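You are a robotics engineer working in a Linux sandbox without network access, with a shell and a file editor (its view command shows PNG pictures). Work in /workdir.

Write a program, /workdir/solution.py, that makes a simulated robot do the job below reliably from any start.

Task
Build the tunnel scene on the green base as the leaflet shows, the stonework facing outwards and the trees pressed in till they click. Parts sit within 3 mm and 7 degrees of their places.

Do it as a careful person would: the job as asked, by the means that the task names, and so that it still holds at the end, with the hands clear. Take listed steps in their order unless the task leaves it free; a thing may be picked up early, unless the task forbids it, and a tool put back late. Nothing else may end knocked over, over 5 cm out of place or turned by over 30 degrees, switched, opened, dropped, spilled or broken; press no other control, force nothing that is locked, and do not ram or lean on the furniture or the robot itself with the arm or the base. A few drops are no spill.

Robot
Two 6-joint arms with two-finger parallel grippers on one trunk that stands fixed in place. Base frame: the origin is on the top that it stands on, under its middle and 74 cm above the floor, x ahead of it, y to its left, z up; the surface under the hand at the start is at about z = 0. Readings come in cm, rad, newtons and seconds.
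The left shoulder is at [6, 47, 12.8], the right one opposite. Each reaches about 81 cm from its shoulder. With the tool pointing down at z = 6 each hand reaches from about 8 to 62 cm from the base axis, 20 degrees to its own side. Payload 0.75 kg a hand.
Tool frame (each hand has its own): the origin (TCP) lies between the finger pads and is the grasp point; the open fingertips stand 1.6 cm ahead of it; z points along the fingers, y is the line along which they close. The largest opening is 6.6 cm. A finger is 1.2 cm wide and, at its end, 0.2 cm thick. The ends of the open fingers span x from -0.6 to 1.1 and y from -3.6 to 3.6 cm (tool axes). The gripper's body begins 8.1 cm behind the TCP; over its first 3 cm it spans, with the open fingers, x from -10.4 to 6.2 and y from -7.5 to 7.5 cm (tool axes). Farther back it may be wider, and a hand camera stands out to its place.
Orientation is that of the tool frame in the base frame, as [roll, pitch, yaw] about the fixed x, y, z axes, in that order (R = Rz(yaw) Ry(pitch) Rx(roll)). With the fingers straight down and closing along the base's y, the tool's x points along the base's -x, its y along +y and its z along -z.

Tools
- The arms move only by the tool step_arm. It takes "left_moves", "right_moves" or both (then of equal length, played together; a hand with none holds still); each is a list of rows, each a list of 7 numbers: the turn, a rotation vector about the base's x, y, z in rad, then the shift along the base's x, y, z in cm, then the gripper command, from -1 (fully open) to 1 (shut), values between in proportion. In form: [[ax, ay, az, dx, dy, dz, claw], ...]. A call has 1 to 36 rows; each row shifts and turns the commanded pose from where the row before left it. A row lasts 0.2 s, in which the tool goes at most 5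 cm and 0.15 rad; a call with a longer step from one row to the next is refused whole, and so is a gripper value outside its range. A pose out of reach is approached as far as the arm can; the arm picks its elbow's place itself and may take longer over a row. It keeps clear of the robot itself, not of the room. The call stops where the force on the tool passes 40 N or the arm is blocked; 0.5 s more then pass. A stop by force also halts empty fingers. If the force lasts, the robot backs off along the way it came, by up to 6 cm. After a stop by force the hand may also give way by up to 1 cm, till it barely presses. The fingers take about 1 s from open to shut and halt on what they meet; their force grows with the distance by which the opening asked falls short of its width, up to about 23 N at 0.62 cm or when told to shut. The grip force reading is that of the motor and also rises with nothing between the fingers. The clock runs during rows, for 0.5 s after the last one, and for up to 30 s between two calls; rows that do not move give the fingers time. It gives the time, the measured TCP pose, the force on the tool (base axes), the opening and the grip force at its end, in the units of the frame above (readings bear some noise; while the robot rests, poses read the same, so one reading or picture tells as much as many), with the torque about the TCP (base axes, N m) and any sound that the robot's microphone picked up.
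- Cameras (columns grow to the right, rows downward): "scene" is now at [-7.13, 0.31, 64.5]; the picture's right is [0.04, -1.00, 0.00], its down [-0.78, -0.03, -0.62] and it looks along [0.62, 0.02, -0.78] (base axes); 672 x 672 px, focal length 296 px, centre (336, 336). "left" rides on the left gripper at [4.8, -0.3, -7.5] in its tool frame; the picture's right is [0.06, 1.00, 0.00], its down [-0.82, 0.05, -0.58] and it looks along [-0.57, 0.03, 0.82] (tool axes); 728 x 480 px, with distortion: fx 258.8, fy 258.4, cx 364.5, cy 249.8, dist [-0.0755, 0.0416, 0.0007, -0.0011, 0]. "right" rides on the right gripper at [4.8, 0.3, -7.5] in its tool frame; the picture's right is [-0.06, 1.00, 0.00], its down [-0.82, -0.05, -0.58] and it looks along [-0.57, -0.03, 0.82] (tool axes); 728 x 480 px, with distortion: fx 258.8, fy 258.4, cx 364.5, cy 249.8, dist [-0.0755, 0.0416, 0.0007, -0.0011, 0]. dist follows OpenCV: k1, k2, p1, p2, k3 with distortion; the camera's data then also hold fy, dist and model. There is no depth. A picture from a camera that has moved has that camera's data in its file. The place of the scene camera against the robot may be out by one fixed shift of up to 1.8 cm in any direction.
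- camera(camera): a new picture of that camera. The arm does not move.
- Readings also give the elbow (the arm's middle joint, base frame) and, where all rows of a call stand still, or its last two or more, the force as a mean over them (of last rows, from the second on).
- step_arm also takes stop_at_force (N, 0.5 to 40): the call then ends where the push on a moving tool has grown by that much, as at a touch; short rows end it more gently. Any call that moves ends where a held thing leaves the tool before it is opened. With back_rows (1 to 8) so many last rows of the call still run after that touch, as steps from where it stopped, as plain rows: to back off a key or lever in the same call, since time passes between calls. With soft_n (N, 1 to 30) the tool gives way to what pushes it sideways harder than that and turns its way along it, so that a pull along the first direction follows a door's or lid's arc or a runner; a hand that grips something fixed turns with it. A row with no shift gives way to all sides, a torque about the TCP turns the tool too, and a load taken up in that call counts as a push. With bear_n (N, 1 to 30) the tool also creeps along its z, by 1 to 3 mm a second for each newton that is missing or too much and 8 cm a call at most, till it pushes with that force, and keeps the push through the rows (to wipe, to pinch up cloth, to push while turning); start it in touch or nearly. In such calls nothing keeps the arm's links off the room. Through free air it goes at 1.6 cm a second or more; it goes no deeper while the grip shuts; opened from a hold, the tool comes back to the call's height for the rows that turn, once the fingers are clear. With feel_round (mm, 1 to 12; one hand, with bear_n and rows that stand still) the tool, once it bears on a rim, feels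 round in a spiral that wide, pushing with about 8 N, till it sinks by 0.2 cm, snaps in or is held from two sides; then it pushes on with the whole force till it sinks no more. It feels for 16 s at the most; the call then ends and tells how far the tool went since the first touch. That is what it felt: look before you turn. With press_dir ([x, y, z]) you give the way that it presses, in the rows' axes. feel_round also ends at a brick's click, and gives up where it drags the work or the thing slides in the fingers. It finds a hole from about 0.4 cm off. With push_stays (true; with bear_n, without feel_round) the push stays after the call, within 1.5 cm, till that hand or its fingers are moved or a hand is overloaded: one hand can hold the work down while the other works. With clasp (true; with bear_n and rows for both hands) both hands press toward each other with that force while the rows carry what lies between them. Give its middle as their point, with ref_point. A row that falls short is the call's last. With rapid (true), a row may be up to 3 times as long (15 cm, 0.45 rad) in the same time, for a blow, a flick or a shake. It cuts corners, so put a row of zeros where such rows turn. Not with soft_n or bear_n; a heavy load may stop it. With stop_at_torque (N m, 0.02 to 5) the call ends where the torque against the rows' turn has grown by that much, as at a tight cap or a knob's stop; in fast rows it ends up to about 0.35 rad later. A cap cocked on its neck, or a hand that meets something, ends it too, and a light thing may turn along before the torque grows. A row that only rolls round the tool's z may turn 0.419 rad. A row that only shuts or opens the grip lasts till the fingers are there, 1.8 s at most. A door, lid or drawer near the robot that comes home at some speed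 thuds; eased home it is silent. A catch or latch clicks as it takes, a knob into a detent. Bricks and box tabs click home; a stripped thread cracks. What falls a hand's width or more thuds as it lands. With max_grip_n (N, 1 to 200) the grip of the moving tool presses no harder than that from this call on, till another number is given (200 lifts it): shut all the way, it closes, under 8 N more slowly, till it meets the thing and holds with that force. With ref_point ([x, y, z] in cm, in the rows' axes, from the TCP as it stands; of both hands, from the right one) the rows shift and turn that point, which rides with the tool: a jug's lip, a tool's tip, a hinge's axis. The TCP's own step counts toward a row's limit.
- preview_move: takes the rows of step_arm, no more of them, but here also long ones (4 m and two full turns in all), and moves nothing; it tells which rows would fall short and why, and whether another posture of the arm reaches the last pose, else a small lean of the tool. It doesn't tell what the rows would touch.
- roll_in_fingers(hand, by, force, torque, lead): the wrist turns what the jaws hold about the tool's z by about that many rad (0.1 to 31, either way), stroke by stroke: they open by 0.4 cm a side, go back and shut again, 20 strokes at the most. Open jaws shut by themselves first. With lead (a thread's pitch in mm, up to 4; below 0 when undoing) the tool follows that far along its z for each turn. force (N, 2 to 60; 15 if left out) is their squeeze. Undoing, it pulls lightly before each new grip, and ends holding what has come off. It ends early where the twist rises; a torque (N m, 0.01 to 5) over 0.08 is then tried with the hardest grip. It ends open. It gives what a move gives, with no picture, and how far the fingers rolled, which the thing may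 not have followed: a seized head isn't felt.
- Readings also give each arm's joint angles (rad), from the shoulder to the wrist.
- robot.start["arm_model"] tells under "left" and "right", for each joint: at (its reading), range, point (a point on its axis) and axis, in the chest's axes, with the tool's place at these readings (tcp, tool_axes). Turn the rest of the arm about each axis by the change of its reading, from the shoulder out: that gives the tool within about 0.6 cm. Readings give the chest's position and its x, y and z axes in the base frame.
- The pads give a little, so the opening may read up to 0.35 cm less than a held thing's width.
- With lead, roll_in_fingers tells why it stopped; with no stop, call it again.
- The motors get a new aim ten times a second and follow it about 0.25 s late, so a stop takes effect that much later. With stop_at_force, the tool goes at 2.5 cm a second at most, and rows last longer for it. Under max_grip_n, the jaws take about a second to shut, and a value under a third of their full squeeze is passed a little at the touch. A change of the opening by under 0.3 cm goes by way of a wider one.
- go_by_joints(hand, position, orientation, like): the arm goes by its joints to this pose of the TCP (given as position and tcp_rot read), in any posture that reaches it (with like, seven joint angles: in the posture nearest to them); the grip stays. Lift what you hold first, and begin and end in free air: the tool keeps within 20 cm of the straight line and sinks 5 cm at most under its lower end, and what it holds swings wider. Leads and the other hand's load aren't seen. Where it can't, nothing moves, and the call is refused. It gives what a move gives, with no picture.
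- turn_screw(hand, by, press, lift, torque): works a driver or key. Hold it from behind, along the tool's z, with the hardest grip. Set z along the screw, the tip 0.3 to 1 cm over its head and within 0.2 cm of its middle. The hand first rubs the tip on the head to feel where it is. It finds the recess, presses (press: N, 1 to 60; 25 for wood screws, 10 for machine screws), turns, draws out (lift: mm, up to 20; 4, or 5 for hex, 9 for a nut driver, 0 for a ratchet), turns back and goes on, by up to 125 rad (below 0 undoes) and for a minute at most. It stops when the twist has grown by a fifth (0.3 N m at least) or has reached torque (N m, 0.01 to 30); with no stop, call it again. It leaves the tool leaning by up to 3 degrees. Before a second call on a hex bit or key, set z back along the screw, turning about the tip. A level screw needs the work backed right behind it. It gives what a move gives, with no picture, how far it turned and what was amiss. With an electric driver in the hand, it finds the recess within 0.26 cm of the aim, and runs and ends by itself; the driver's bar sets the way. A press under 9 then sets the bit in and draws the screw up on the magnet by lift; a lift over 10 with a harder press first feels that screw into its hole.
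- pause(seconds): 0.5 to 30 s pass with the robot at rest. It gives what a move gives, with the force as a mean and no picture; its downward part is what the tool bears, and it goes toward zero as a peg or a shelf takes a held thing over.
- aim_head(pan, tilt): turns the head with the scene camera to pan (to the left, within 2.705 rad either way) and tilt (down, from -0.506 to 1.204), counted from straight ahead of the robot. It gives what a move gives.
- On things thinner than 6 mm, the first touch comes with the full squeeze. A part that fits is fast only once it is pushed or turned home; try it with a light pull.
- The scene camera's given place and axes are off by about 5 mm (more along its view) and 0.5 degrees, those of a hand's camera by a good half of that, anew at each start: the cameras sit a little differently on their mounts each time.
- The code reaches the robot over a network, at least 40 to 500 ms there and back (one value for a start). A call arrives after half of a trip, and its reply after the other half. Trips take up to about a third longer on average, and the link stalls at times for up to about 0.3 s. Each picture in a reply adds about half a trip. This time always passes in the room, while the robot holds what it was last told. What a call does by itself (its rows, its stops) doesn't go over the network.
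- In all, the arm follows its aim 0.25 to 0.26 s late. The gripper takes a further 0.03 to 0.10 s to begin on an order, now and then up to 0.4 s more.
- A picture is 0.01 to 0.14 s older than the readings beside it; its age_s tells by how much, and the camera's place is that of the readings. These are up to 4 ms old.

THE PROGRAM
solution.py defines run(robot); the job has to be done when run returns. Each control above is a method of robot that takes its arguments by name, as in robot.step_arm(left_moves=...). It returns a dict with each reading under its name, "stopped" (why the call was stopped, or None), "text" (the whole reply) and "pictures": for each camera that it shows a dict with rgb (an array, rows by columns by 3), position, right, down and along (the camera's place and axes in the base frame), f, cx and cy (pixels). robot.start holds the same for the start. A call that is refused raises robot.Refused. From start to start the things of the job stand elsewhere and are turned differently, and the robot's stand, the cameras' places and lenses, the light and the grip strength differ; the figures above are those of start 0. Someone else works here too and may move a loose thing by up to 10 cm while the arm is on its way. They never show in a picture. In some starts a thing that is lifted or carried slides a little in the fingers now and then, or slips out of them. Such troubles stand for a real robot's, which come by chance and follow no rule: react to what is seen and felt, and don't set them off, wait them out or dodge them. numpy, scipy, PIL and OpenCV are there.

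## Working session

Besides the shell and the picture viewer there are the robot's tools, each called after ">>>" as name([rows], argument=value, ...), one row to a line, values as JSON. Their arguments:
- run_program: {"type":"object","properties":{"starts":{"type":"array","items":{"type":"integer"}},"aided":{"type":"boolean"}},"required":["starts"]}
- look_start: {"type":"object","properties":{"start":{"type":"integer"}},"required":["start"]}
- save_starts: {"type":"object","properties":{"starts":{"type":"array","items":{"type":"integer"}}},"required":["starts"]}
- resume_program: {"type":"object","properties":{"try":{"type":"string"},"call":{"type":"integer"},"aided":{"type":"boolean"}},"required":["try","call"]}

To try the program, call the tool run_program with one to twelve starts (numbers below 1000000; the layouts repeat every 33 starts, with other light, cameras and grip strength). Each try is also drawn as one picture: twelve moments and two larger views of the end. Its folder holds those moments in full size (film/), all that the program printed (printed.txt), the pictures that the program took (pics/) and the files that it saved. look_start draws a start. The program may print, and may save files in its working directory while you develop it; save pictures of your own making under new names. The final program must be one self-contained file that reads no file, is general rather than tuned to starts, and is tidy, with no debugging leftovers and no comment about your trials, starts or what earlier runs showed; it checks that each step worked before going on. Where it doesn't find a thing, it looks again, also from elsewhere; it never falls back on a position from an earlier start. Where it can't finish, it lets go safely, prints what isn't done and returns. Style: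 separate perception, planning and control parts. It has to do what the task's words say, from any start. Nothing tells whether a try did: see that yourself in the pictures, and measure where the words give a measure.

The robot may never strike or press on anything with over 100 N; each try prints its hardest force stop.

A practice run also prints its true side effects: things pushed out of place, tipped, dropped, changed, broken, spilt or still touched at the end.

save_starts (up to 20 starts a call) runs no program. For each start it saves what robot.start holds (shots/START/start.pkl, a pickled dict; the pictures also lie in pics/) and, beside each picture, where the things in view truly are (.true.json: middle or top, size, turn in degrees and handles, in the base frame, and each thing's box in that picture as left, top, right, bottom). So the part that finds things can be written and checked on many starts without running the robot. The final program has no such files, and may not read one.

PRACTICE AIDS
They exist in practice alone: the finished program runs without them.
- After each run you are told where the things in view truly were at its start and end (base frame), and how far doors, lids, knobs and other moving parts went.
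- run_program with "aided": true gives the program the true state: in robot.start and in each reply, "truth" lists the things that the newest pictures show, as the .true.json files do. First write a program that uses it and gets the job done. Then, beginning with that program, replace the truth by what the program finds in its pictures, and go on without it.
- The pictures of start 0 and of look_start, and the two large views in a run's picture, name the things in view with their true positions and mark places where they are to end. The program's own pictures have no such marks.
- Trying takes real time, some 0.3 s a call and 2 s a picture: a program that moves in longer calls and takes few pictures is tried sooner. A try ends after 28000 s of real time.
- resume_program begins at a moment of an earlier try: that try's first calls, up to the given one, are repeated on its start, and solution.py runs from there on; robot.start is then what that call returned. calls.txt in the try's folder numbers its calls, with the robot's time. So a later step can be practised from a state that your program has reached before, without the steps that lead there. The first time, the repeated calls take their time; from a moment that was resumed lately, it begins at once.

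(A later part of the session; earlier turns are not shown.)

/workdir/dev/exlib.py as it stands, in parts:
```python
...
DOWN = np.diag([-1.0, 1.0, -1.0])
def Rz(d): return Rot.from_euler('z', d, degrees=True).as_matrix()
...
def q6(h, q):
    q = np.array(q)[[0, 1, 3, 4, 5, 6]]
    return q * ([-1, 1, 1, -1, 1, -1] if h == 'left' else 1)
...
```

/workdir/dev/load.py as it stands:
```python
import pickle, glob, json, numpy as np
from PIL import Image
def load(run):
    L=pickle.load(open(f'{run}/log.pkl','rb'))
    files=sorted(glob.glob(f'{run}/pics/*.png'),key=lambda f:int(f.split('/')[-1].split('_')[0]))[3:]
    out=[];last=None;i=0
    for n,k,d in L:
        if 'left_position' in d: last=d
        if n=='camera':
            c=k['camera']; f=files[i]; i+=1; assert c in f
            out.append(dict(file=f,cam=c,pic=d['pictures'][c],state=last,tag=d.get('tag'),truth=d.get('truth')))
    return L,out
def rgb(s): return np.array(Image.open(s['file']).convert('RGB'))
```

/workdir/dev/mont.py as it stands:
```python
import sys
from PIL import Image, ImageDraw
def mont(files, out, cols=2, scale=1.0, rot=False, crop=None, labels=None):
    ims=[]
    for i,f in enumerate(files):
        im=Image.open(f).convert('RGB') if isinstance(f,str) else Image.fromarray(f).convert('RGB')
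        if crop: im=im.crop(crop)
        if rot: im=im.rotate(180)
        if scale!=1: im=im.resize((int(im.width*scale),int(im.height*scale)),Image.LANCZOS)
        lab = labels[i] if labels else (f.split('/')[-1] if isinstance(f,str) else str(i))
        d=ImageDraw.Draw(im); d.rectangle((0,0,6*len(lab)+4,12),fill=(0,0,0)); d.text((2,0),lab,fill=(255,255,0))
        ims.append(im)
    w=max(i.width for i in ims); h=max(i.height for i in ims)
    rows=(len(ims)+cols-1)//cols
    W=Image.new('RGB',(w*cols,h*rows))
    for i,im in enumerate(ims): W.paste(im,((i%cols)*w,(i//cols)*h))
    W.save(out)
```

View /workdir/v/a.png

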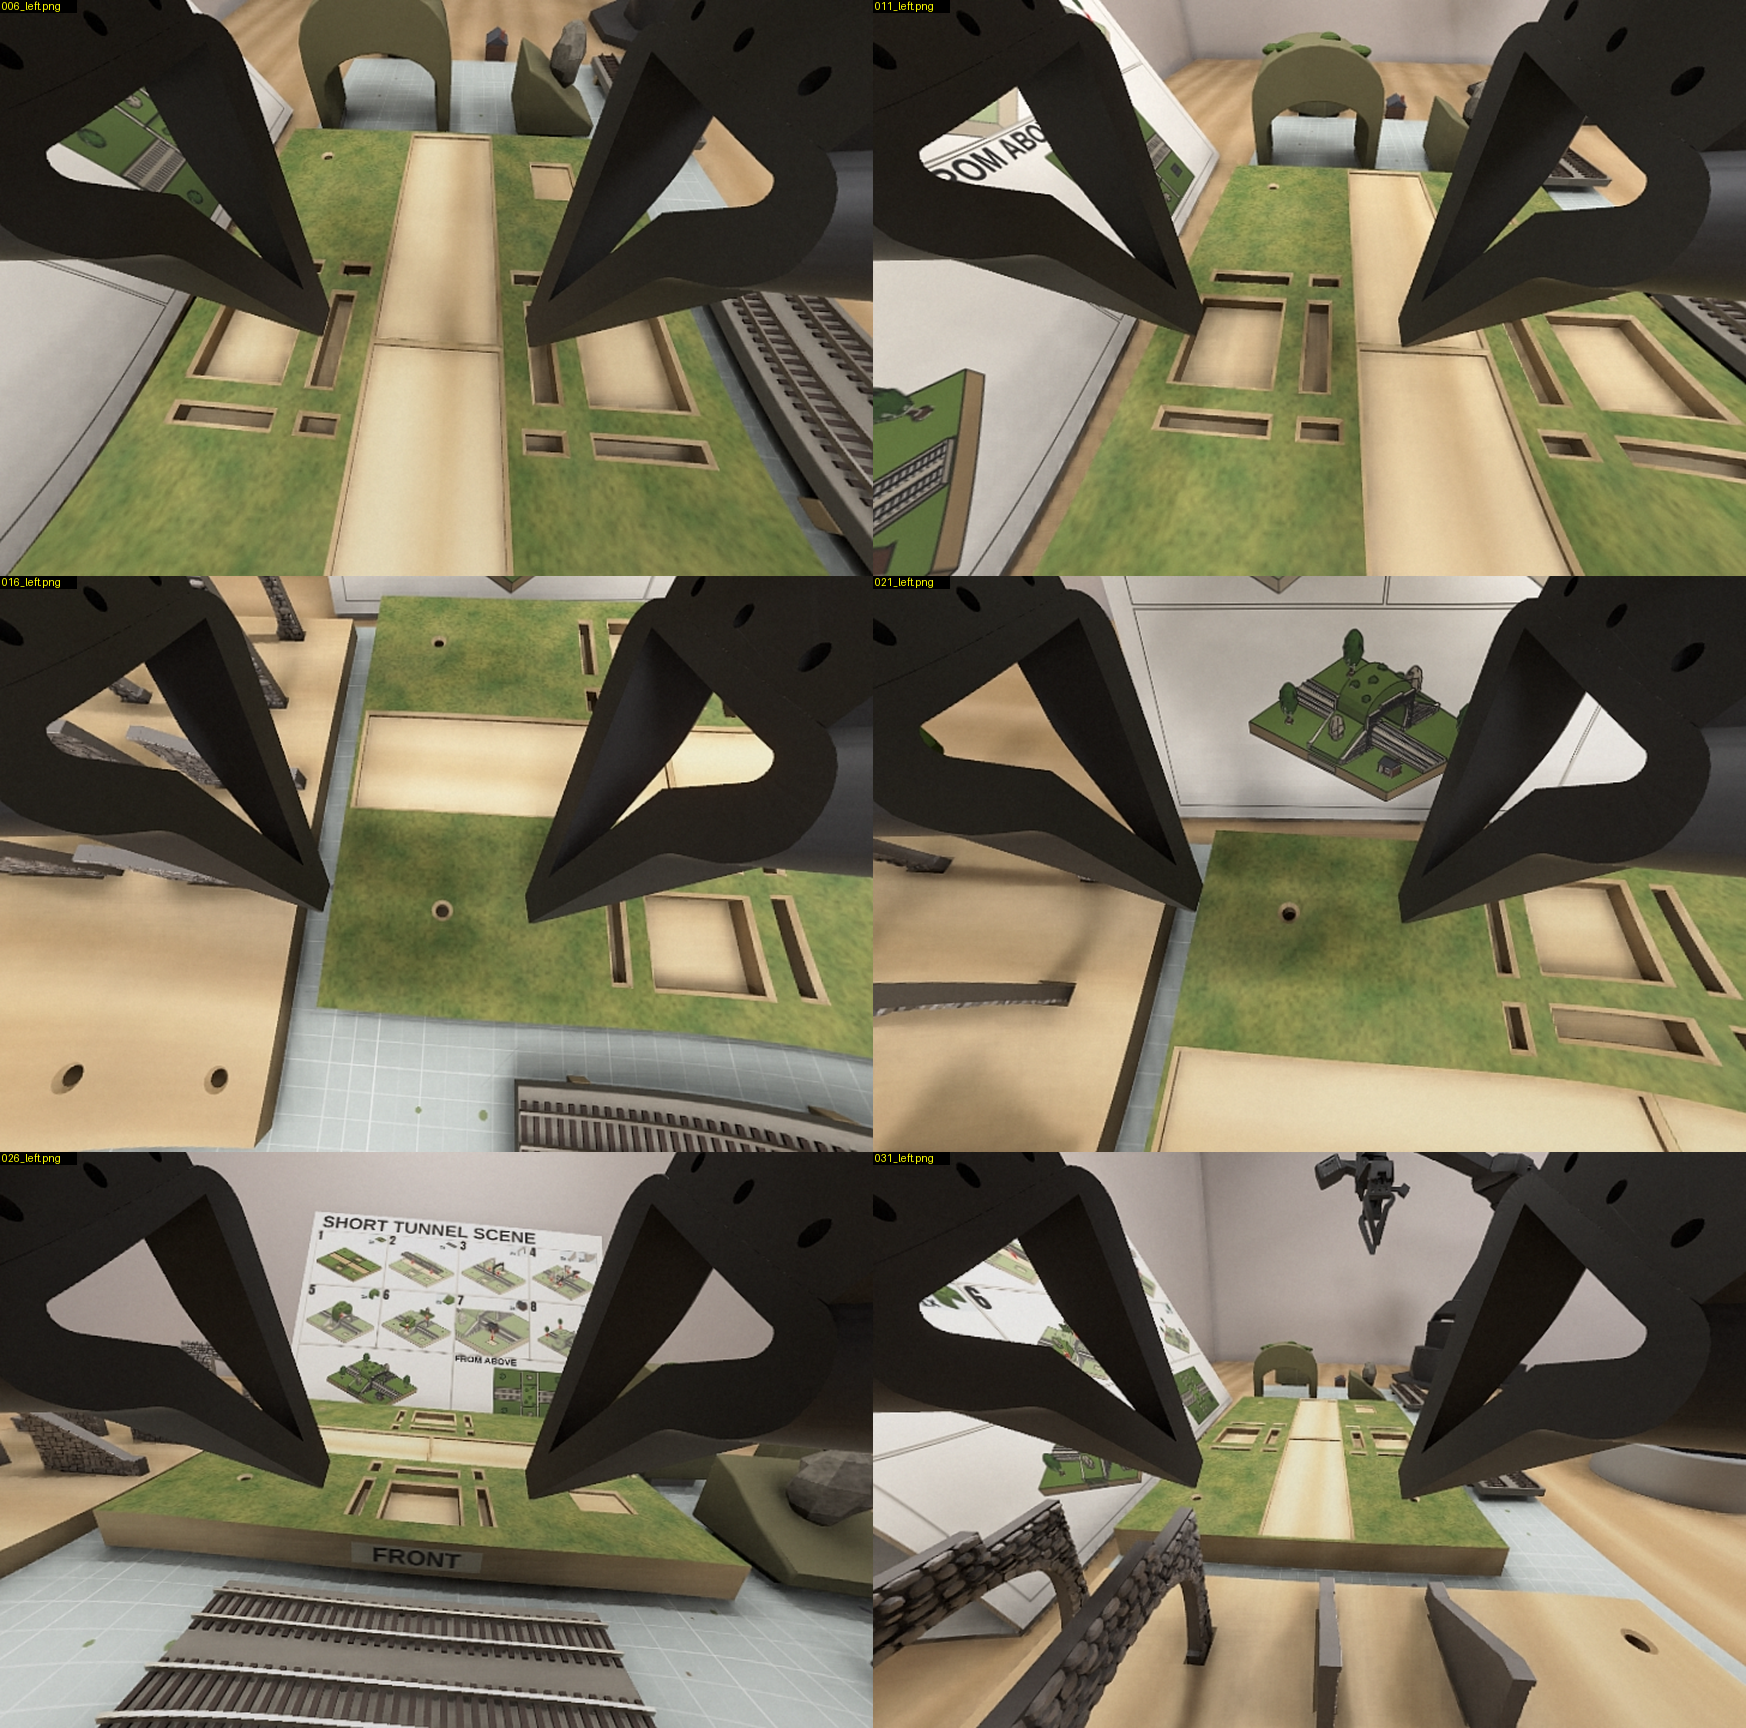

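```bash
cd /workdir; python3 -c "
import sys; sys.path.insert(0,'dev')
from mont import mont; from load import *
L,S=load('runs/004_start4')
S=[s for s in S if s['tag']]
mont([S[i]['file'] for i in (7,8,9,12,14,16,17,18,19,20,21,22)],'v/a.png',rot=True,scale=1.5,cols=3,crop=(170,20,570,330))
mont([S[i]['file'] for i in (23,24,25,26,27,42)],'v/b.png',rot=True,scale=3,cols=3,crop=(280,110,480,280))
mont([S[i]['file'] for i in (28,29,30,31,32,33,34,35,36,37,38,39)],'v/c.png',rot=True,scale=1.4,cols=4,crop=(220,30,540,350))
"
```

```text
(no output)
```

View /workdir/v/a.png

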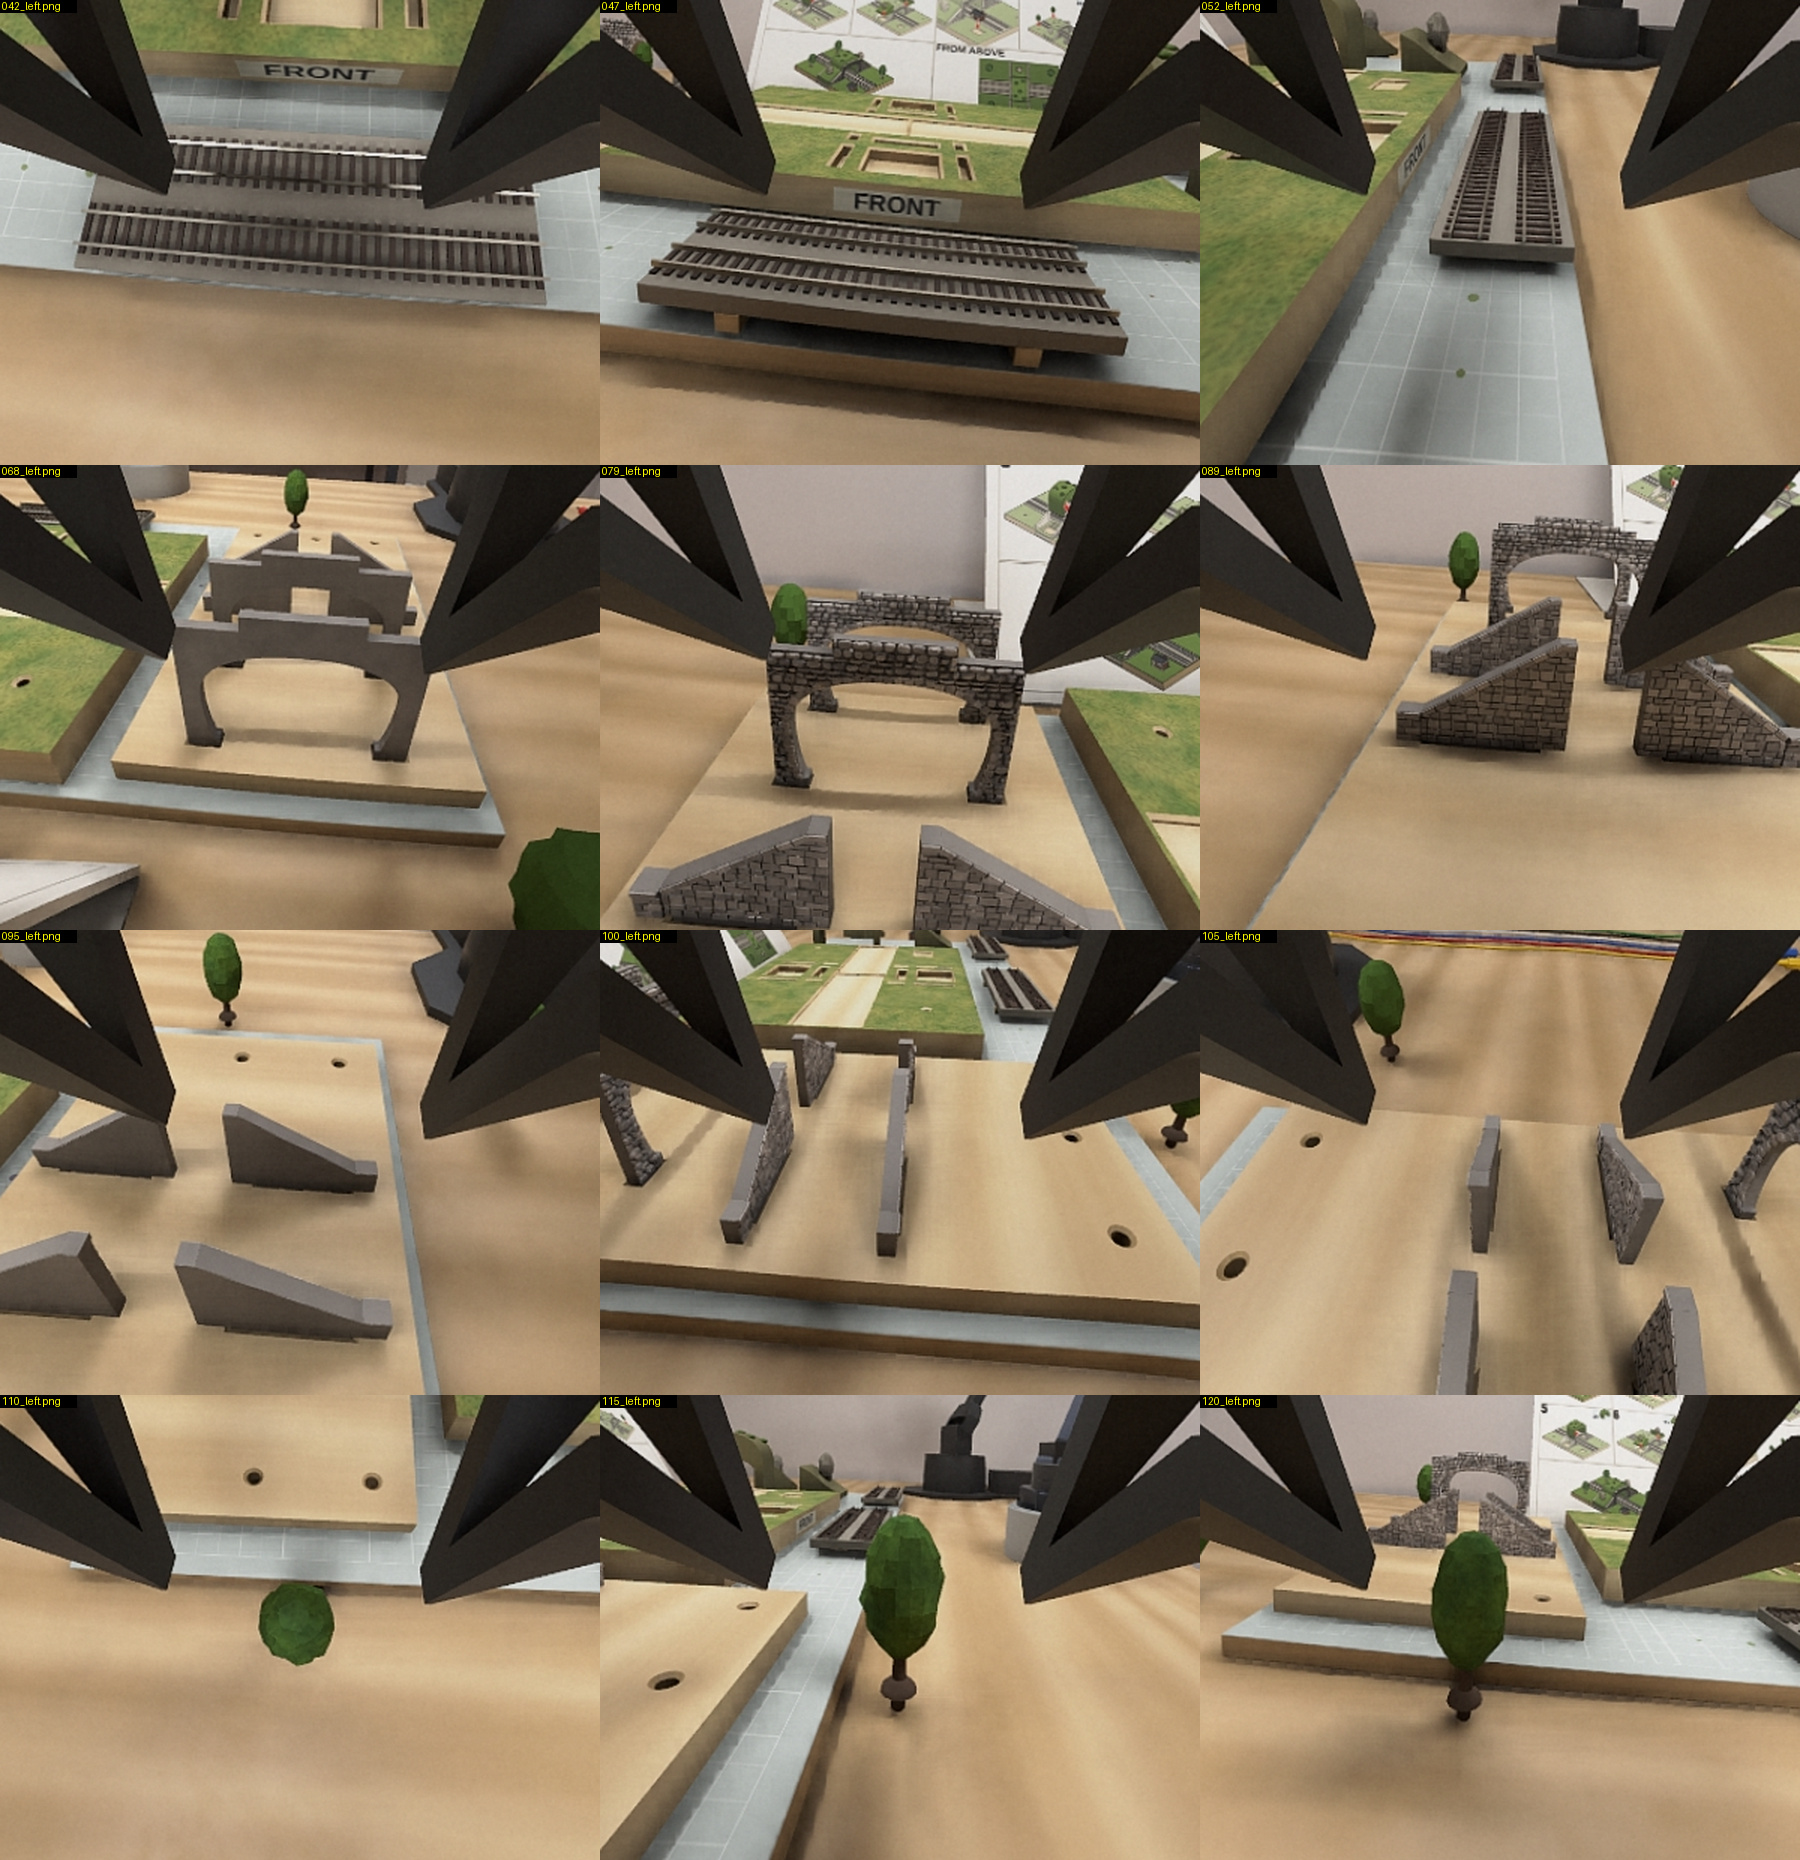

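View /workdir/v/b.png

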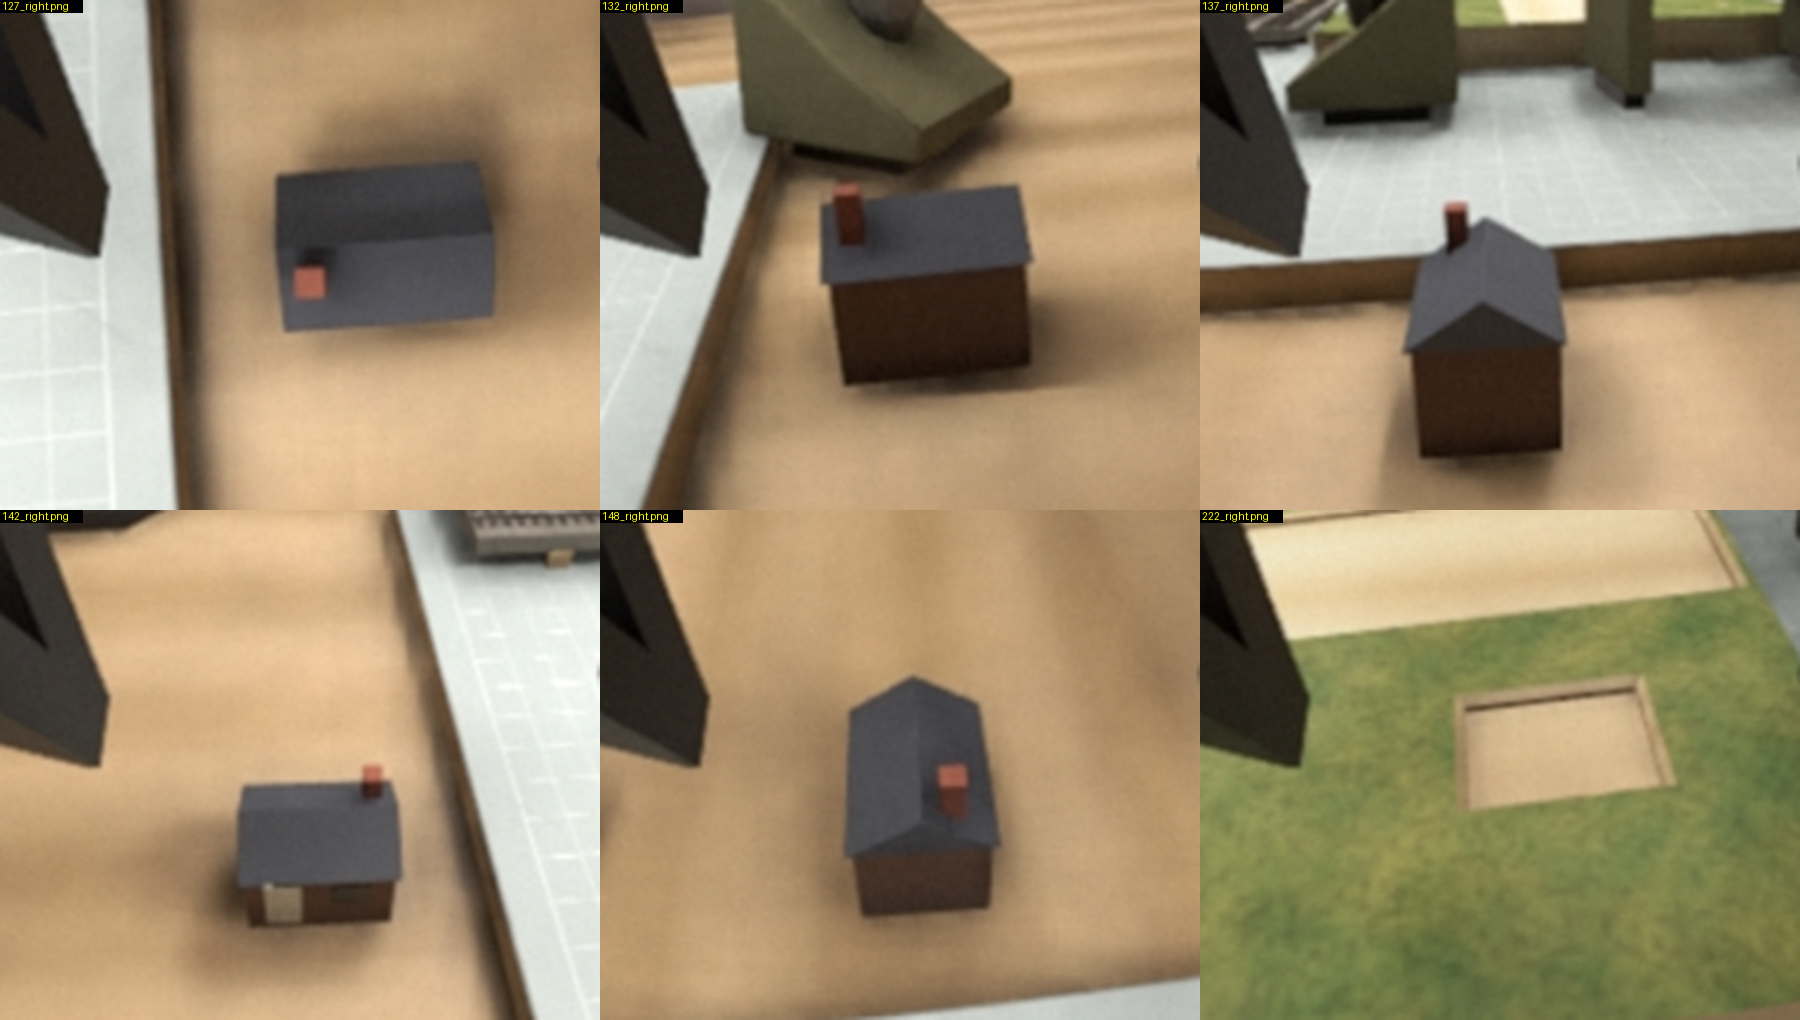

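View /workdir/v/c.png

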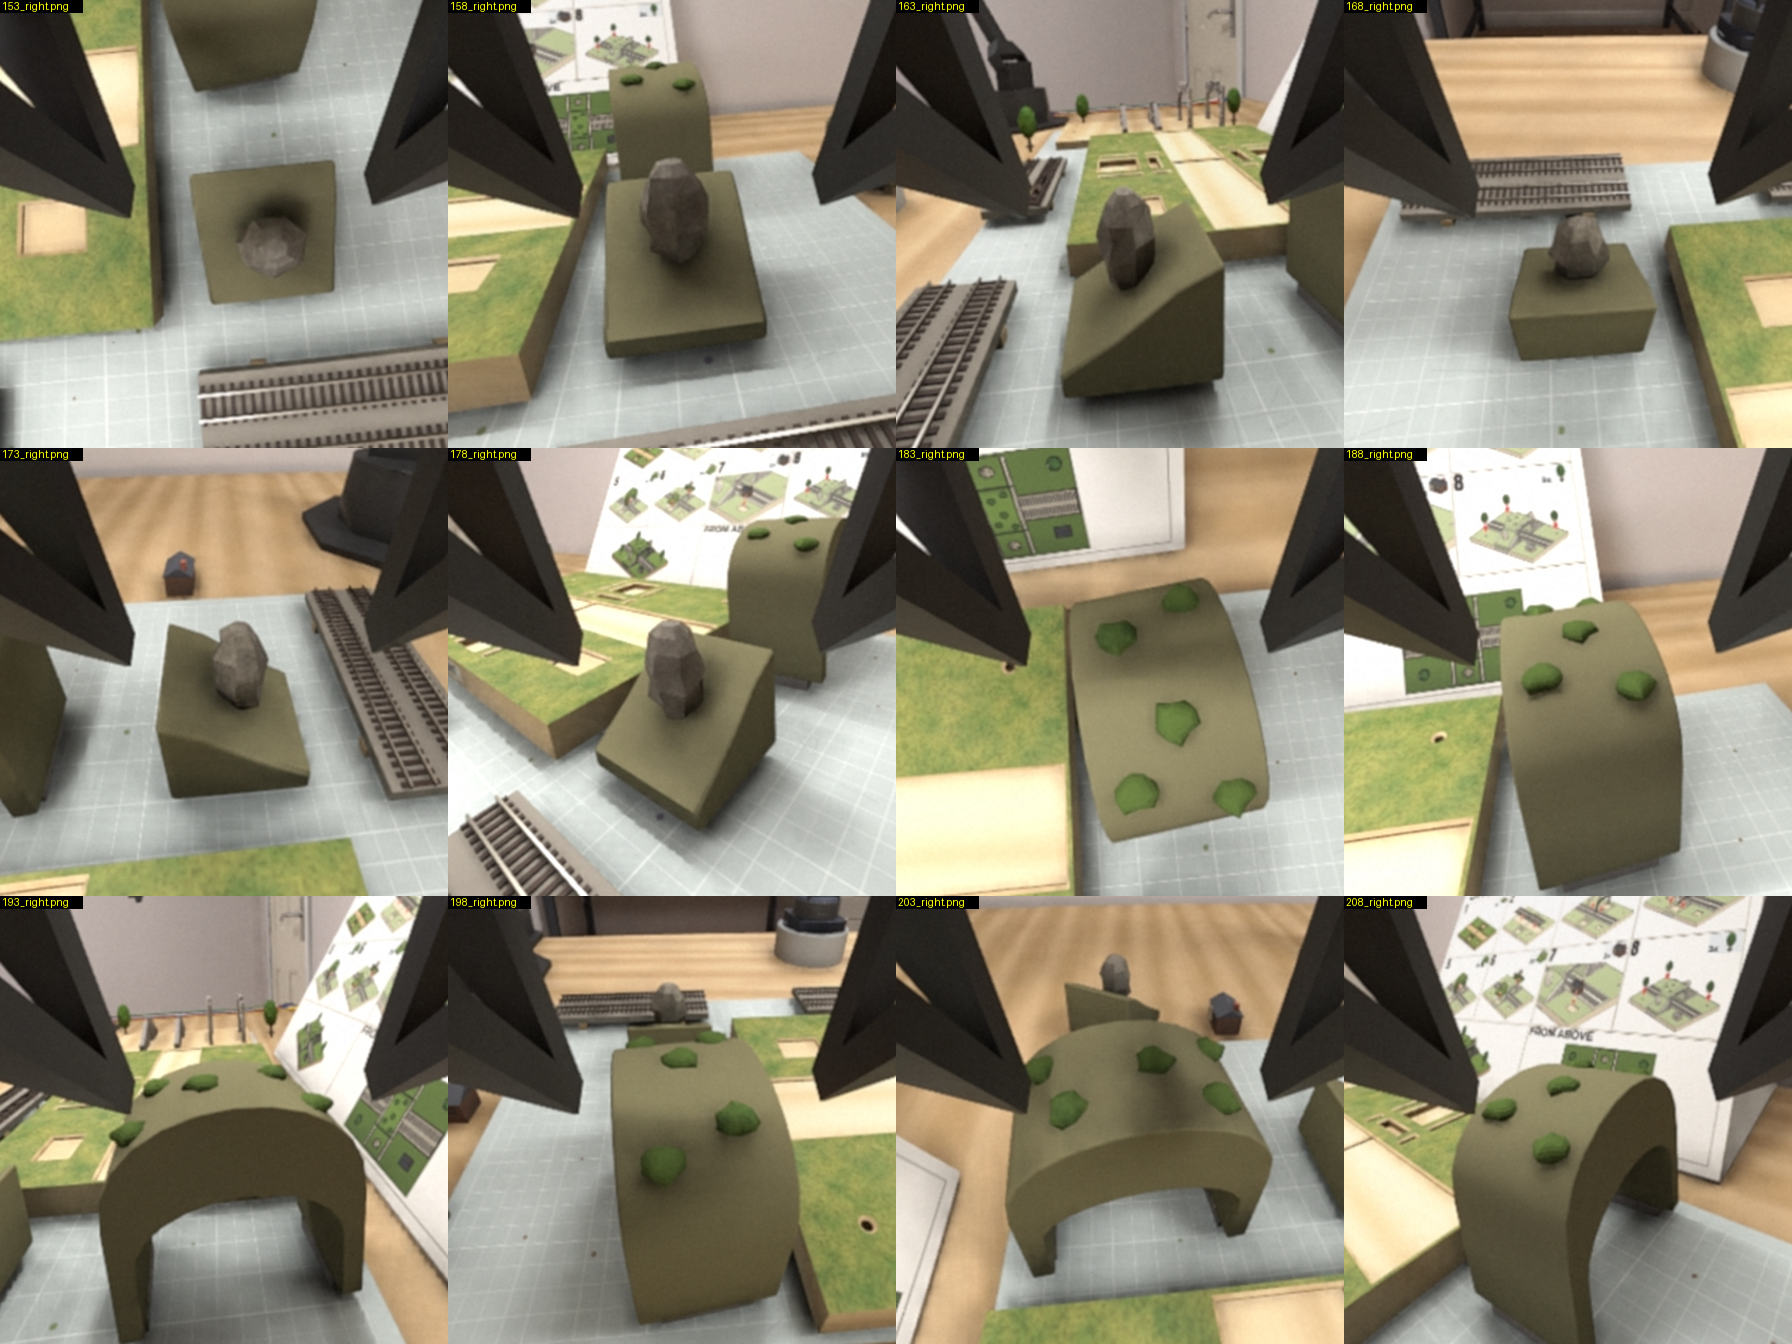

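>>> run_program(starts=[7,9,23], aided=true)

```text
start 7: the program ran to its end; ended at 122 s after 132 calls; force stops 0; side effects: none; picture: runs/005_start7/film.png
truly, at the start (base frame, cm): scenic base middle [34.1, 4.5, 2.2], turned -90.0 degrees; double track middle [18.2, 4.5, 2.3], turned -90.0 degrees; painted portal middle [43.0, 29.0, 5.3], turned -90.0 degrees; painted left-hand wall middle [33.0, 33.0, 3.8], turned -90.0 degrees; painted right-hand wall middle [33.0, 25.0, 3.8], turned -90.0 degrees; grassy slope middle [40.2, -22.5, 4.6], turned -128.0 degrees; double track middle [18.2, -19.5, 2.3], turned -90.0 degrees; painted portal middle [38.0, 29.0, 5.3], turned -90.0 degrees; painted left-hand wall middle [28.0, 33.0, 3.8], turned -90.0 degrees; painted right-hand wall middle [28.0, 25.0, 3.8], turned -90.0 degrees; grassy slope middle [29.8, -27.1, 4.6], turned 149.0 degrees; hollow hill middle [9.5, -19.0, 4.8], turned -166.0 degrees; lineside hut middle [17.5, -30.5, 1.4], turned 58.0 degrees; model tree middle [16.9, 38.3, 3.5], turned 37.0 degrees; model tree middle [11.0, 1.0, 3.5], turned -22.0 degrees; model tree middle [9.0, 23.1, 3.5], turned 55.0 degrees
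truly, at the end (base frame, cm): scenic base middle [34.1, 4.5, 2.2], turned -90.0 degrees; double track middle [18.2, 4.5, 2.3], turned -90.0 degrees; painted portal middle [43.0, 29.0, 5.3], turned -90.0 degrees; painted left-hand wall middle [33.0, 33.0, 3.8], turned -90.0 degrees; painted right-hand wall middle [33.0, 25.0, 3.8], turned -90.0 degrees; grassy slope middle [40.2, -22.5, 4.6], turned -128.0 degrees; double track middle [18.2, -19.5, 2.3], turned -90.0 degrees; painted portal middle [38.0, 29.0, 5.3], turned -90.0 degrees; painted left-hand wall middle [28.0, 33.0, 3.8], turned -90.0 degrees; painted right-hand wall middle [28.0, 25.0, 3.8], turned -90.0 degrees; grassy slope middle [29.8, -27.1, 4.6], turned 149.0 degrees; hollow hill middle [9.5, -19.0, 4.8], turned -166.0 degrees; lineside hut middle [17.5, -30.5, 1.4], turned 58.0 degrees; model tree middle [16.9, 38.3, 3.5], turned 37.0 degrees; model tree middle [11.0, 1.0, 3.5], turned -22.0 degrees; model tree middle [9.0, 23.1, 3.5], turned 55.0 degrees
wall 1797990999.1458662
-0.5 5.0 0.1 76.5
0 3.3 0.1 77.8
0.5 1.6 0.0 79.2
0.8 0.6 0.1 80.5
1 0.0 19.9 81.7
-1 6.6 0.0 83.6
wall 1797991088.5469053

start 9: the program ran to its end; ended at 150 s after 132 calls; force stops 0; side effects: none; picture: runs/005_start9/film.png
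truly, at the start (base frame, cm): scenic base middle [34.1, 4.5, 2.2], turned -90.0 degrees; double track middle [18.2, 4.5, 2.3], turned -90.0 degrees; painted portal middle [43.0, 29.0, 5.3], turned -90.0 degrees; painted left-hand wall middle [33.0, 33.0, 3.8], turned -90.0 degrees; painted right-hand wall middle [33.0, 25.0, 3.8], turned -90.0 degrees; grassy slope middle [26.8, -28.8, 4.6], turned 8.0 degrees; double track middle [18.2, -19.5, 2.3], turned -90.0 degrees; painted portal middle [38.0, 29.0, 5.3], turned -90.0 degrees; painted left-hand wall middle [28.0, 33.0, 3.8], turned -90.0 degrees; painted right-hand wall middle [28.0, 25.0, 3.8], turned -90.0 degrees; grassy slope middle [11.1, -25.6, 3.5], turned 94.0 degrees; hollow hill middle [47.3, -28.3, 4.8], turned -26.0 degrees; lineside hut middle [40.0, -17.8, 2.5], turned 169.0 degrees; model tree middle [17.5, 38.9, 3.5], turned -46.0 degrees; model tree middle [35.1, 52.5, 1.3], turned -153.0 degrees; model tree middle [13.8, 16.2, 3.5], turned -178.0 degrees
truly, at the end (base frame, cm): scenic base middle [34.1, 4.5, 2.2], turned -90.0 degrees; double track middle [18.2, 4.5, 2.3], turned -90.0 degrees; painted portal middle [43.0, 29.0, 5.3], turned -90.0 degrees; painted left-hand wall middle [33.0, 33.0, 3.8], turned -90.0 degrees; painted right-hand wall middle [33.0, 25.0, 3.8], turned -90.0 degrees; grassy slope middle [26.8, -28.8, 4.6], turned 8.0 degrees; double track middle [18.2, -19.5, 2.3], turned -90.0 degrees; painted portal middle [38.0, 29.0, 5.3], turned -90.0 degrees; painted left-hand wall middle [28.0, 33.0, 3.8], turned -90.0 degrees; painted right-hand wall middle [28.0, 25.0, 3.8], turned -90.0 degrees; grassy slope middle [11.1, -25.6, 3.5], turned 94.0 degrees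; hollow hill middle [47.3, -28.3, 4.8], turned -26.0 degrees; model tree middle [17.5, 38.9, 3.5], turned -46.0 degrees; model tree middle [35.1, 52.5, 1.3], turned -153.0 degrees; model tree middle [13.8, 16.2, 3.5], turned -178.0 degrees; scenery work board middle [30.5, 4.5, 1.2], turned -90.0 degrees
wall 1797990998.8219585
-0.5 4.99 0.0 93.8
0 3.3 0.1 95.6
0.5 1.61 0.0 97.3
0.8 0.59 0.1 99.0
1 0.0 21.7 100.8
-1 6.6 0.0 103.1
wall 1797991097.7099888

start 23: the program ran to its end; ended at 174 s after 132 calls; force stops 0; side effects: none; picture: runs/005_start23/film.png
truly, at the start (base frame, cm): scenic base middle [34.1, -0.5, 2.2], turned -90.0 degrees; double track middle [18.2, -0.5, 2.3], turned -90.0 degrees; painted portal middle [43.0, 24.0, 5.3], turned -90.0 degrees; painted left-hand wall middle [33.0, 28.0, 3.8], turned -90.0 degrees; painted right-hand wall middle [33.0, 20.0, 3.8], turned -90.0 degrees; grassy slope middle [28.5, -27.0, 4.6], turned -104.0 degrees; double track middle [18.2, -24.5, 2.3], turned -90.0 degrees; painted portal middle [38.0, 24.0, 5.3], turned -90.0 degrees; painted left-hand wall middle [28.0, 28.0, 3.8], turned -90.0 degrees; painted right-hand wall middle [28.0, 20.0, 3.8], turned -90.0 degrees; grassy slope middle [31.5, -37.5, 3.5], turned 2.0 degrees; hollow hill middle [39.0, -21.5, 5.9], turned -90.0 degrees; lineside hut middle [41.7, -31.0, 2.5], turned 100.0 degrees; model tree middle [10.8, 2.3, 3.5], turned 81.0 degrees; model tree middle [33.8, 36.5, 3.5], turned 131.0 degrees; model tree middle [19.8, 35.5, 3.5], turned 78.0 degrees
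truly, at the end (base frame, cm): scenic base middle [34.1, -0.5, 2.2], turned -90.0 degrees; double track middle [18.2, -0.5, 2.3], turned -90.0 degrees; painted portal middle [43.0, 24.0, 5.3], turned -90.0 degrees; painted left-hand wall middle [33.0, 28.0, 3.8], turned -90.0 degrees; painted right-hand wall middle [33.0, 20.0, 3.8], turned -90.0 degrees; grassy slope middle [28.5, -27.0, 4.6], turned -104.0 degrees; double track middle [18.2, -24.5, 2.3], turned -90.0 degrees; painted portal middle [38.0, 24.0, 5.3], turned -90.0 degrees; painted left-hand wall middle [28.0, 28.0, 3.8], turned -90.0 degrees; painted right-hand wall middle [28.0, 20.0, 3.8], turned -90.0 degrees; grassy slope middle [31.5, -37.5, 3.5], turned 2.0 degrees; hollow hill middle [39.0, -21.5, 5.9], turned -90.0 degrees; lineside hut middle [41.7, -31.0, 2.5], turned 100.0 degrees; model tree middle [10.8, 2.3, 3.5], turned 81.0 degrees; model tree middle [33.8, 36.5, 3.5], turned 131.0 degrees; model tree middle [19.8, 35.5, 3.5], turned 78.0 degrees
wall 1797990998.8392212
-0.5 4.99 0.0 109.0
0 3.29 0.0 111.0
0.5 1.61 0.2 113.2
0.8 0.6 0.1 115.3
1 0.0 23.6 117.5
-1 6.55 0.0 120.2
wall 1797991109.7065246
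```

```bash
cd /workdir; head -30 /tmp/load.txt | awk '{printf $1" "}'; echo; python3 -c "
import sys; sys.path.insert(0,'dev')
from load import *; from exlib import *
np.set_printoptions(precision=2,suppress=True,linewidth=190)
L,S=load('runs/005_start7')
prev=None
for n,k,d in L:
    if 'left_position' not in d: continue
    if d.get('tag')=='step':
        mv=np.sum(k['left_moves'],0)[:6] if n=='step_arm' else np.zeros(6)
        R=Rot.from_euler('xyz',d['left_tcp_rot']);R0=Rot.from_euler('xyz',prev['left_tcp_rot'])
        print(mv[3:] if not mv[:3].any() else np.degrees(mv[:3]), np.array(d['left_position']), np.degrees((R*Rot.from_matrix(Rz(-90)@DOWN).inv()).as_rotvec()).round(1), ((q6('left',d['left_joint angles'])-q6('left',prev['left_joint angles']))*1000).round().astype(int), d['left_contact_force'])
    prev=d
"
```

```text
0.05 0.05 0.04 0.04 0.04 0.11 0.10 0.10 0.09 0.08 0.07 0.07 0.06 0.06 0.05 0.05 0.04 0.12 0.11 0.10 0.09 0.08 0.08 0.07 0.07 0.06 0.06 0.05 0.05 
[0.2 0.  0. ] [34.13  5.68  9.62] [-0.2 -0.2 -0.4] [2 4 0 2 0 4] [-2.8, 3.1, 1.9]
[0.2 0.  0. ] [34.14  5.69  9.25] [ 0.1  0.  -0.6] [ 0  8  0  0 -1  1] [-3.4, 4.7, 0.3]
[0.2 0.  0. ] [34.35  5.71  9.24] [-0.2 -0.2 -0.5] [ 3  0  0  0 -6  4] [-4.3, 4.3, -0.2]
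[0.2 0.  0. ] [34.48  5.77  9.18] [-0.1 -0.1 -0.5] [2 0 0 0 0 3] [-5.0, 6.4, -0.6]
[0.2 0.  0. ] [34.68  5.88  9.1 ] [-0.1 -0.1 -0.5] [5 4 0 0 0 4] [-6.3, 8.0, -1.0]
[0.2 0.  0. ] [34.89  5.87  9.16] [-0.1 -0.1 -0.5] [ 4  3 -8  0  4  3] [-6.3, 8.0, -0.9]
[-0.2  0.   0. ] [34.94  5.82  9.16] [-0.2 -0.2 -0.5] [ 0  0 -2  0 -2  0] [0.0, -1.1, 0.4]
[-0.2  0.   0. ] [34.95  5.83  9.15] [-0.3 -0.3 -0.5] [ 0  0  0  0 -2  0] [0.9, -3.5, 1.6]
[-0.2  0.   0. ] [34.86  5.94  8.85] [-0.  -0.1 -0.5] [ 0  0 10  0 -5  0] [4.6, -5.4, 1.8]
[-0.2  0.   0. ] [34.8   5.94  8.79] [-0.  -0.1 -0.5] [-2  0  2  0  0  0] [4.5, -6.1, 1.0]
[-0.2  0.   0. ] [34.5   5.93  8.58] [ 0.3  0.1 -0.6] [-5  0  7  0 -2 -5] [6.1, -7.3, 0.6]
[-0.2  0.   0. ] [34.38  5.97  8.41] [ 0.4  0.2 -0.5] [-2  0  7  0 -3 -2] [6.5, -9.2, 0.2]
[-0.2  0.   0. ] [34.22  6.02  8.35] [ 0.5  0.3 -0.6] [-2 -1  7  0 -2 -1] [7.6, -10.3, -0.9]
[-0.2  0.   0. ] [33.87  5.92  8.38] [ 0.5  0.3 -0.6] [-7 -6  5  0 -2 -7] [6.4, -9.9, -0.1]
[0.  0.2 0. ] [33.74  6.08  8.3 ] [ 0.6  0.3 -0.6] [ 0 -5 14  0 -7  0] [6.5, -10.9, 0.2]
[0.  0.2 0. ] [33.69  6.15  8.32] [ 0.5  0.3 -0.6] [ 0 -3  6  0 -1  0] [6.9, -10.6, -0.1]
[0.  0.2 0. ] [33.61  6.3   8.37] [ 0.5  0.3 -0.6] [ 0 -7 10  0 -4  0] [6.2, -11.0, -0.4]
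[0.  0.2 0. ] [33.49  6.44  8.31] [ 0.5  0.3 -0.6] [ 0 -7 14  0 -7  0] [6.8, -9.7, -0.9]
[0.  0.2 0. ] [33.48  6.65  8.36] [ 0.5  0.3 -0.5] [ 2 -7  7  0 -3  1] [6.4, -10.6, 0.0]
[0.  0.2 0. ] [33.45  6.85  8.38] [ 0.5  0.2 -0.5] [ 2 -7 12  0 -6  2] [5.1, -10.4, -0.4]
[ 0.  -0.2  0. ] [33.42  6.9   8.39] [ 0.5  0.3 -0.5] [ 0 -2  2  0  2  0] [-0.1, 0.5, -2.4]
[ 0.  -0.2  0. ] [33.47  6.84  8.55] [ 0.5  0.2 -0.5] [ 0  0 -5  0  4  0] [-2.8, 4.0, -3.4]
[ 0.  -0.2  0. ] [33.6   6.66  8.93] [ 0.1 -0.  -0.5] [  0   0 -12   0   5   0] [-4.9, 7.4, -1.1]
[ 0.  -0.2  0. ] [33.68  6.51  9.24] [-0.1 -0.2 -0.5] [  0   2 -13   0   7   0] [-5.6, 8.3, -1.4]
[ 0.  -0.2  0. ] [33.79  6.37  9.2 ] [-0.1 -0.2 -0.5] [ 0  5 -8  0  3  0] [-5.1, 8.6, -1.4]
[ 0.  -0.2  0. ] [33.65  6.2   9.16] [-0.1 -0.2 -0.6] [-4  2 -4  0  0 -3] [-5.8, 8.9, -0.8]
[ 0.  -0.2  0. ] [33.73  5.96  9.08] [-0.1 -0.2 -0.5] [ -1  10 -12   0   4  -4] [-5.7, 9.3, -1.4]
[ 0.  -0.2  0. ] [33.69  5.76  9.1 ] [-0.1 -0.2 -0.5] [-4  5 -9  0  3 -2] [-5.7, 9.3, -1.3]
[0.  0.  0.2] [33.73  5.68  9.26] [-0.1 -0.2 -0.5] [ 0  0 -9  0  7  0] [-5.3, 8.1, -1.9]
[0.  0.  0.2] [33.7   5.72  9.27] [ 0.1 -0.1 -0.5] [0 0 0 0 4 0] [-2.8, 4.3, -0.7]
[0.  0.  0.2] [33.67  5.74  9.38] [ 0.2  0.  -0.5] [ 0  0 -3  0  5  0] [-4.6, 7.2, -2.1]
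[0.  0.  0.2] [33.63  5.81  9.46] [ 0.3  0.1 -0.5] [ 0  0 -2  0  5  0] [-3.6, 6.3, -2.1]
[0.  0.  0.2] [33.67  5.78  9.65] [ 0.4  0.1 -0.5] [ 0  0 -7  0  9  0] [-3.9, 6.0, -2.6]
[0.  0.  0.2] [33.67  5.77  9.82] [ 0.4  0.1 -0.5] [ 0  0 -5  0  5  0] [-3.8, 6.3, -1.3]
[ 0.   0.  -0.2] [33.68  5.75  9.84] [ 0.3  0.1 -0.5] [ 0  0 -2  0  0  0] [-3.3, 5.3, -1.4]
[ 0.   0.  -0.2] [33.76  5.64  9.83] [-0.  -0.1 -0.6] [ 0  0  0  0 -5  0] [-0.3, 1.6, 1.5]
[ 0.   0.  -0.2] [33.8   5.57  9.84] [-0.1 -0.2 -0.6] [ 0  0  0  0 -3  0] [0.5, 0.5, 0.9]
[ 0.   0.  -0.2] [33.83  5.47  9.81] [-0.4 -0.4 -0.5] [ 0  2  0  0 -7 -1] [2.9, -2.3, 1.4]
[ 0.   0.  -0.2] [33.85  5.44  9.79] [-0.5 -0.5 -0.5] [ 0  0  0  0 -2  0] [1.2, -1.2, 2.1]
[ 0.   0.  -0.2] [33.88  5.36  9.75] [-0.7 -0.6 -0.5] [ 0  0  2  0 -7  0] [1.4, -0.4, 2.7]
[ 0.   0.  -0.2] [33.85  5.39  9.45] [-0.7 -0.6 -0.5] [-2  0  9  0 -9  0] [1.0, -1.1, 2.6]
[ 0.   0.  -0.2] [33.84  5.38  9.29] [-0.7 -0.6 -0.5] [ 0  2  5  0 -5  0] [0.5, -0.7, 4.1]
[0. 0. 0.] [33.8   5.43  9.22] [-0.6 -0.6 -0.5] [0 0 0 1 0 0] [1.4, -0.7, 2.4]
[0. 0. 0.] [33.76  5.42  9.16] [-0.5 -0.5 -0.6] [0 0 2 0 0 0] [0.0, 1.1, 1.7]
[0. 0. 0.] [33.75  5.42  9.11] [-0.5 -0.5 -0.6] [ 0  2  0  0  0 -2] [-1.5, 2.7, 1.2]
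[0.86 0.   0.  ] [33.67  5.72  8.77] [ 0.6 -0.1 -0.6] [ 0  7  0  6 12  0] [-5.7, 9.6, -0.8]
[0.86 0.   0.  ] [33.7   5.77  8.74] [ 1.5 -0.1 -0.5] [ -3   8 -13   8  18  -5] [-5.4, 9.5, -0.7]
[0.86 0.   0.  ] [33.66  5.82  8.77] [ 2.5 -0.1 -0.5] [ -4   7 -15   9  21  -6] [-5.3, 9.0, -2.3]
[-0.86  0.    0.  ] [33.7   5.58  8.81] [ 1.8 -0.1 -0.5] [ 0  0 -2 -7 -9  0] [-1.1, 1.4, 0.5]
[-0.86  0.    0.  ] [33.61  5.4   8.56] [ 1.2  0.  -0.4] [  0   0   9  -7 -16   0] [4.3, -6.8, 0.4]
[-0.86  0.    0.  ] [33.49  5.31  8.04] [ 0.6  0.4 -0.5] [  2   0  17 -10 -23   6] [6.2, -10.8, 0.1]
[-0.86  0.    0.  ] [33.45  5.31  7.99] [ 0.1  0.3 -0.5] [  0  -5  11  -4 -14   1] [5.7, -11.3, -0.3]
[0.   0.86 0.  ] [33.42  5.35  8.  ] [-0.1  0.7 -0.5] [ 4  0  1 -8  2  6] [4.0, -6.3, -1.4]
[0.   0.86 0.  ] [33.3   5.52  8.03] [-0.2  1.9 -0.6] [  7   0   0 -20  11  12] [-2.7, 1.8, -2.5]
[0.   0.86 0.  ] [33.31  5.54  8.33] [-0.3  2.4 -0.7] [  3   0 -10  -8  14   7] [-4.2, 4.6, -1.8]
[ 0.   -0.86  0.  ] [33.49  5.35  8.41] [-0.8  1.9 -0.8] [ 0  0 -4  3 -9  2] [3.9, -4.1, -0.4]
[ 0.   -0.86  0.  ] [33.74  5.44  8.2 ] [-0.6  1.2 -0.6] [  0   0   7  12 -12  -6] [6.3, -7.8, 0.2]
[ 0.   -0.86  0.  ] [33.82  5.48  8.11] [-0.3  0.6 -0.7] [-2  0  4 11 -4 -3] [6.5, -7.9, -0.4]
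[ 0.   -0.86  0.  ] [33.86  5.58  7.93] [-0.4 -0.2 -0.7] [ -3  -7  17  12 -21  -7] [7.6, -9.9, -0.8]
[0.   0.   0.86] [33.73  5.61  7.91] [ 0.  -0.6  0.5] [ -5  -3   6   9   0 -28] [4.5, -4.5, -1.2]
[0.   0.   0.86] [33.71  5.58  7.92] [-0.1 -0.6  0.8] [ 0  0  0  0 -2 -4] [3.7, -4.3, -1.0]
[0.   0.   0.86] [33.71  5.58  7.94] [-0.1 -0.6  1.5] [  0   0   0   0   2 -13] [3.6, -4.6, -1.2]
[ 0.    0.   -0.86] [33.7   5.58  7.95] [-0.1 -0.6  1.6] [0 0 0 0 0 0] [3.1, -4.4, -0.9]
[ 0.    0.   -0.86] [33.7   5.55  7.97] [-0.2 -0.6  0.8] [ 0  0  0 -2 -2 13] [3.9, -6.2, -1.2]
[ 0.    0.   -0.86] [33.71  5.51  7.98] [-0.3 -0.6  0. ] [ 0  0  0  0 -1 13] [5.6, -8.2, -0.5]
[ 0.    0.   -0.86] [33.74  5.49  8.  ] [-0.4 -0.7 -1.1] [ 0 -2  0  0 -2 21] [5.6, -8.4, -0.6]
```

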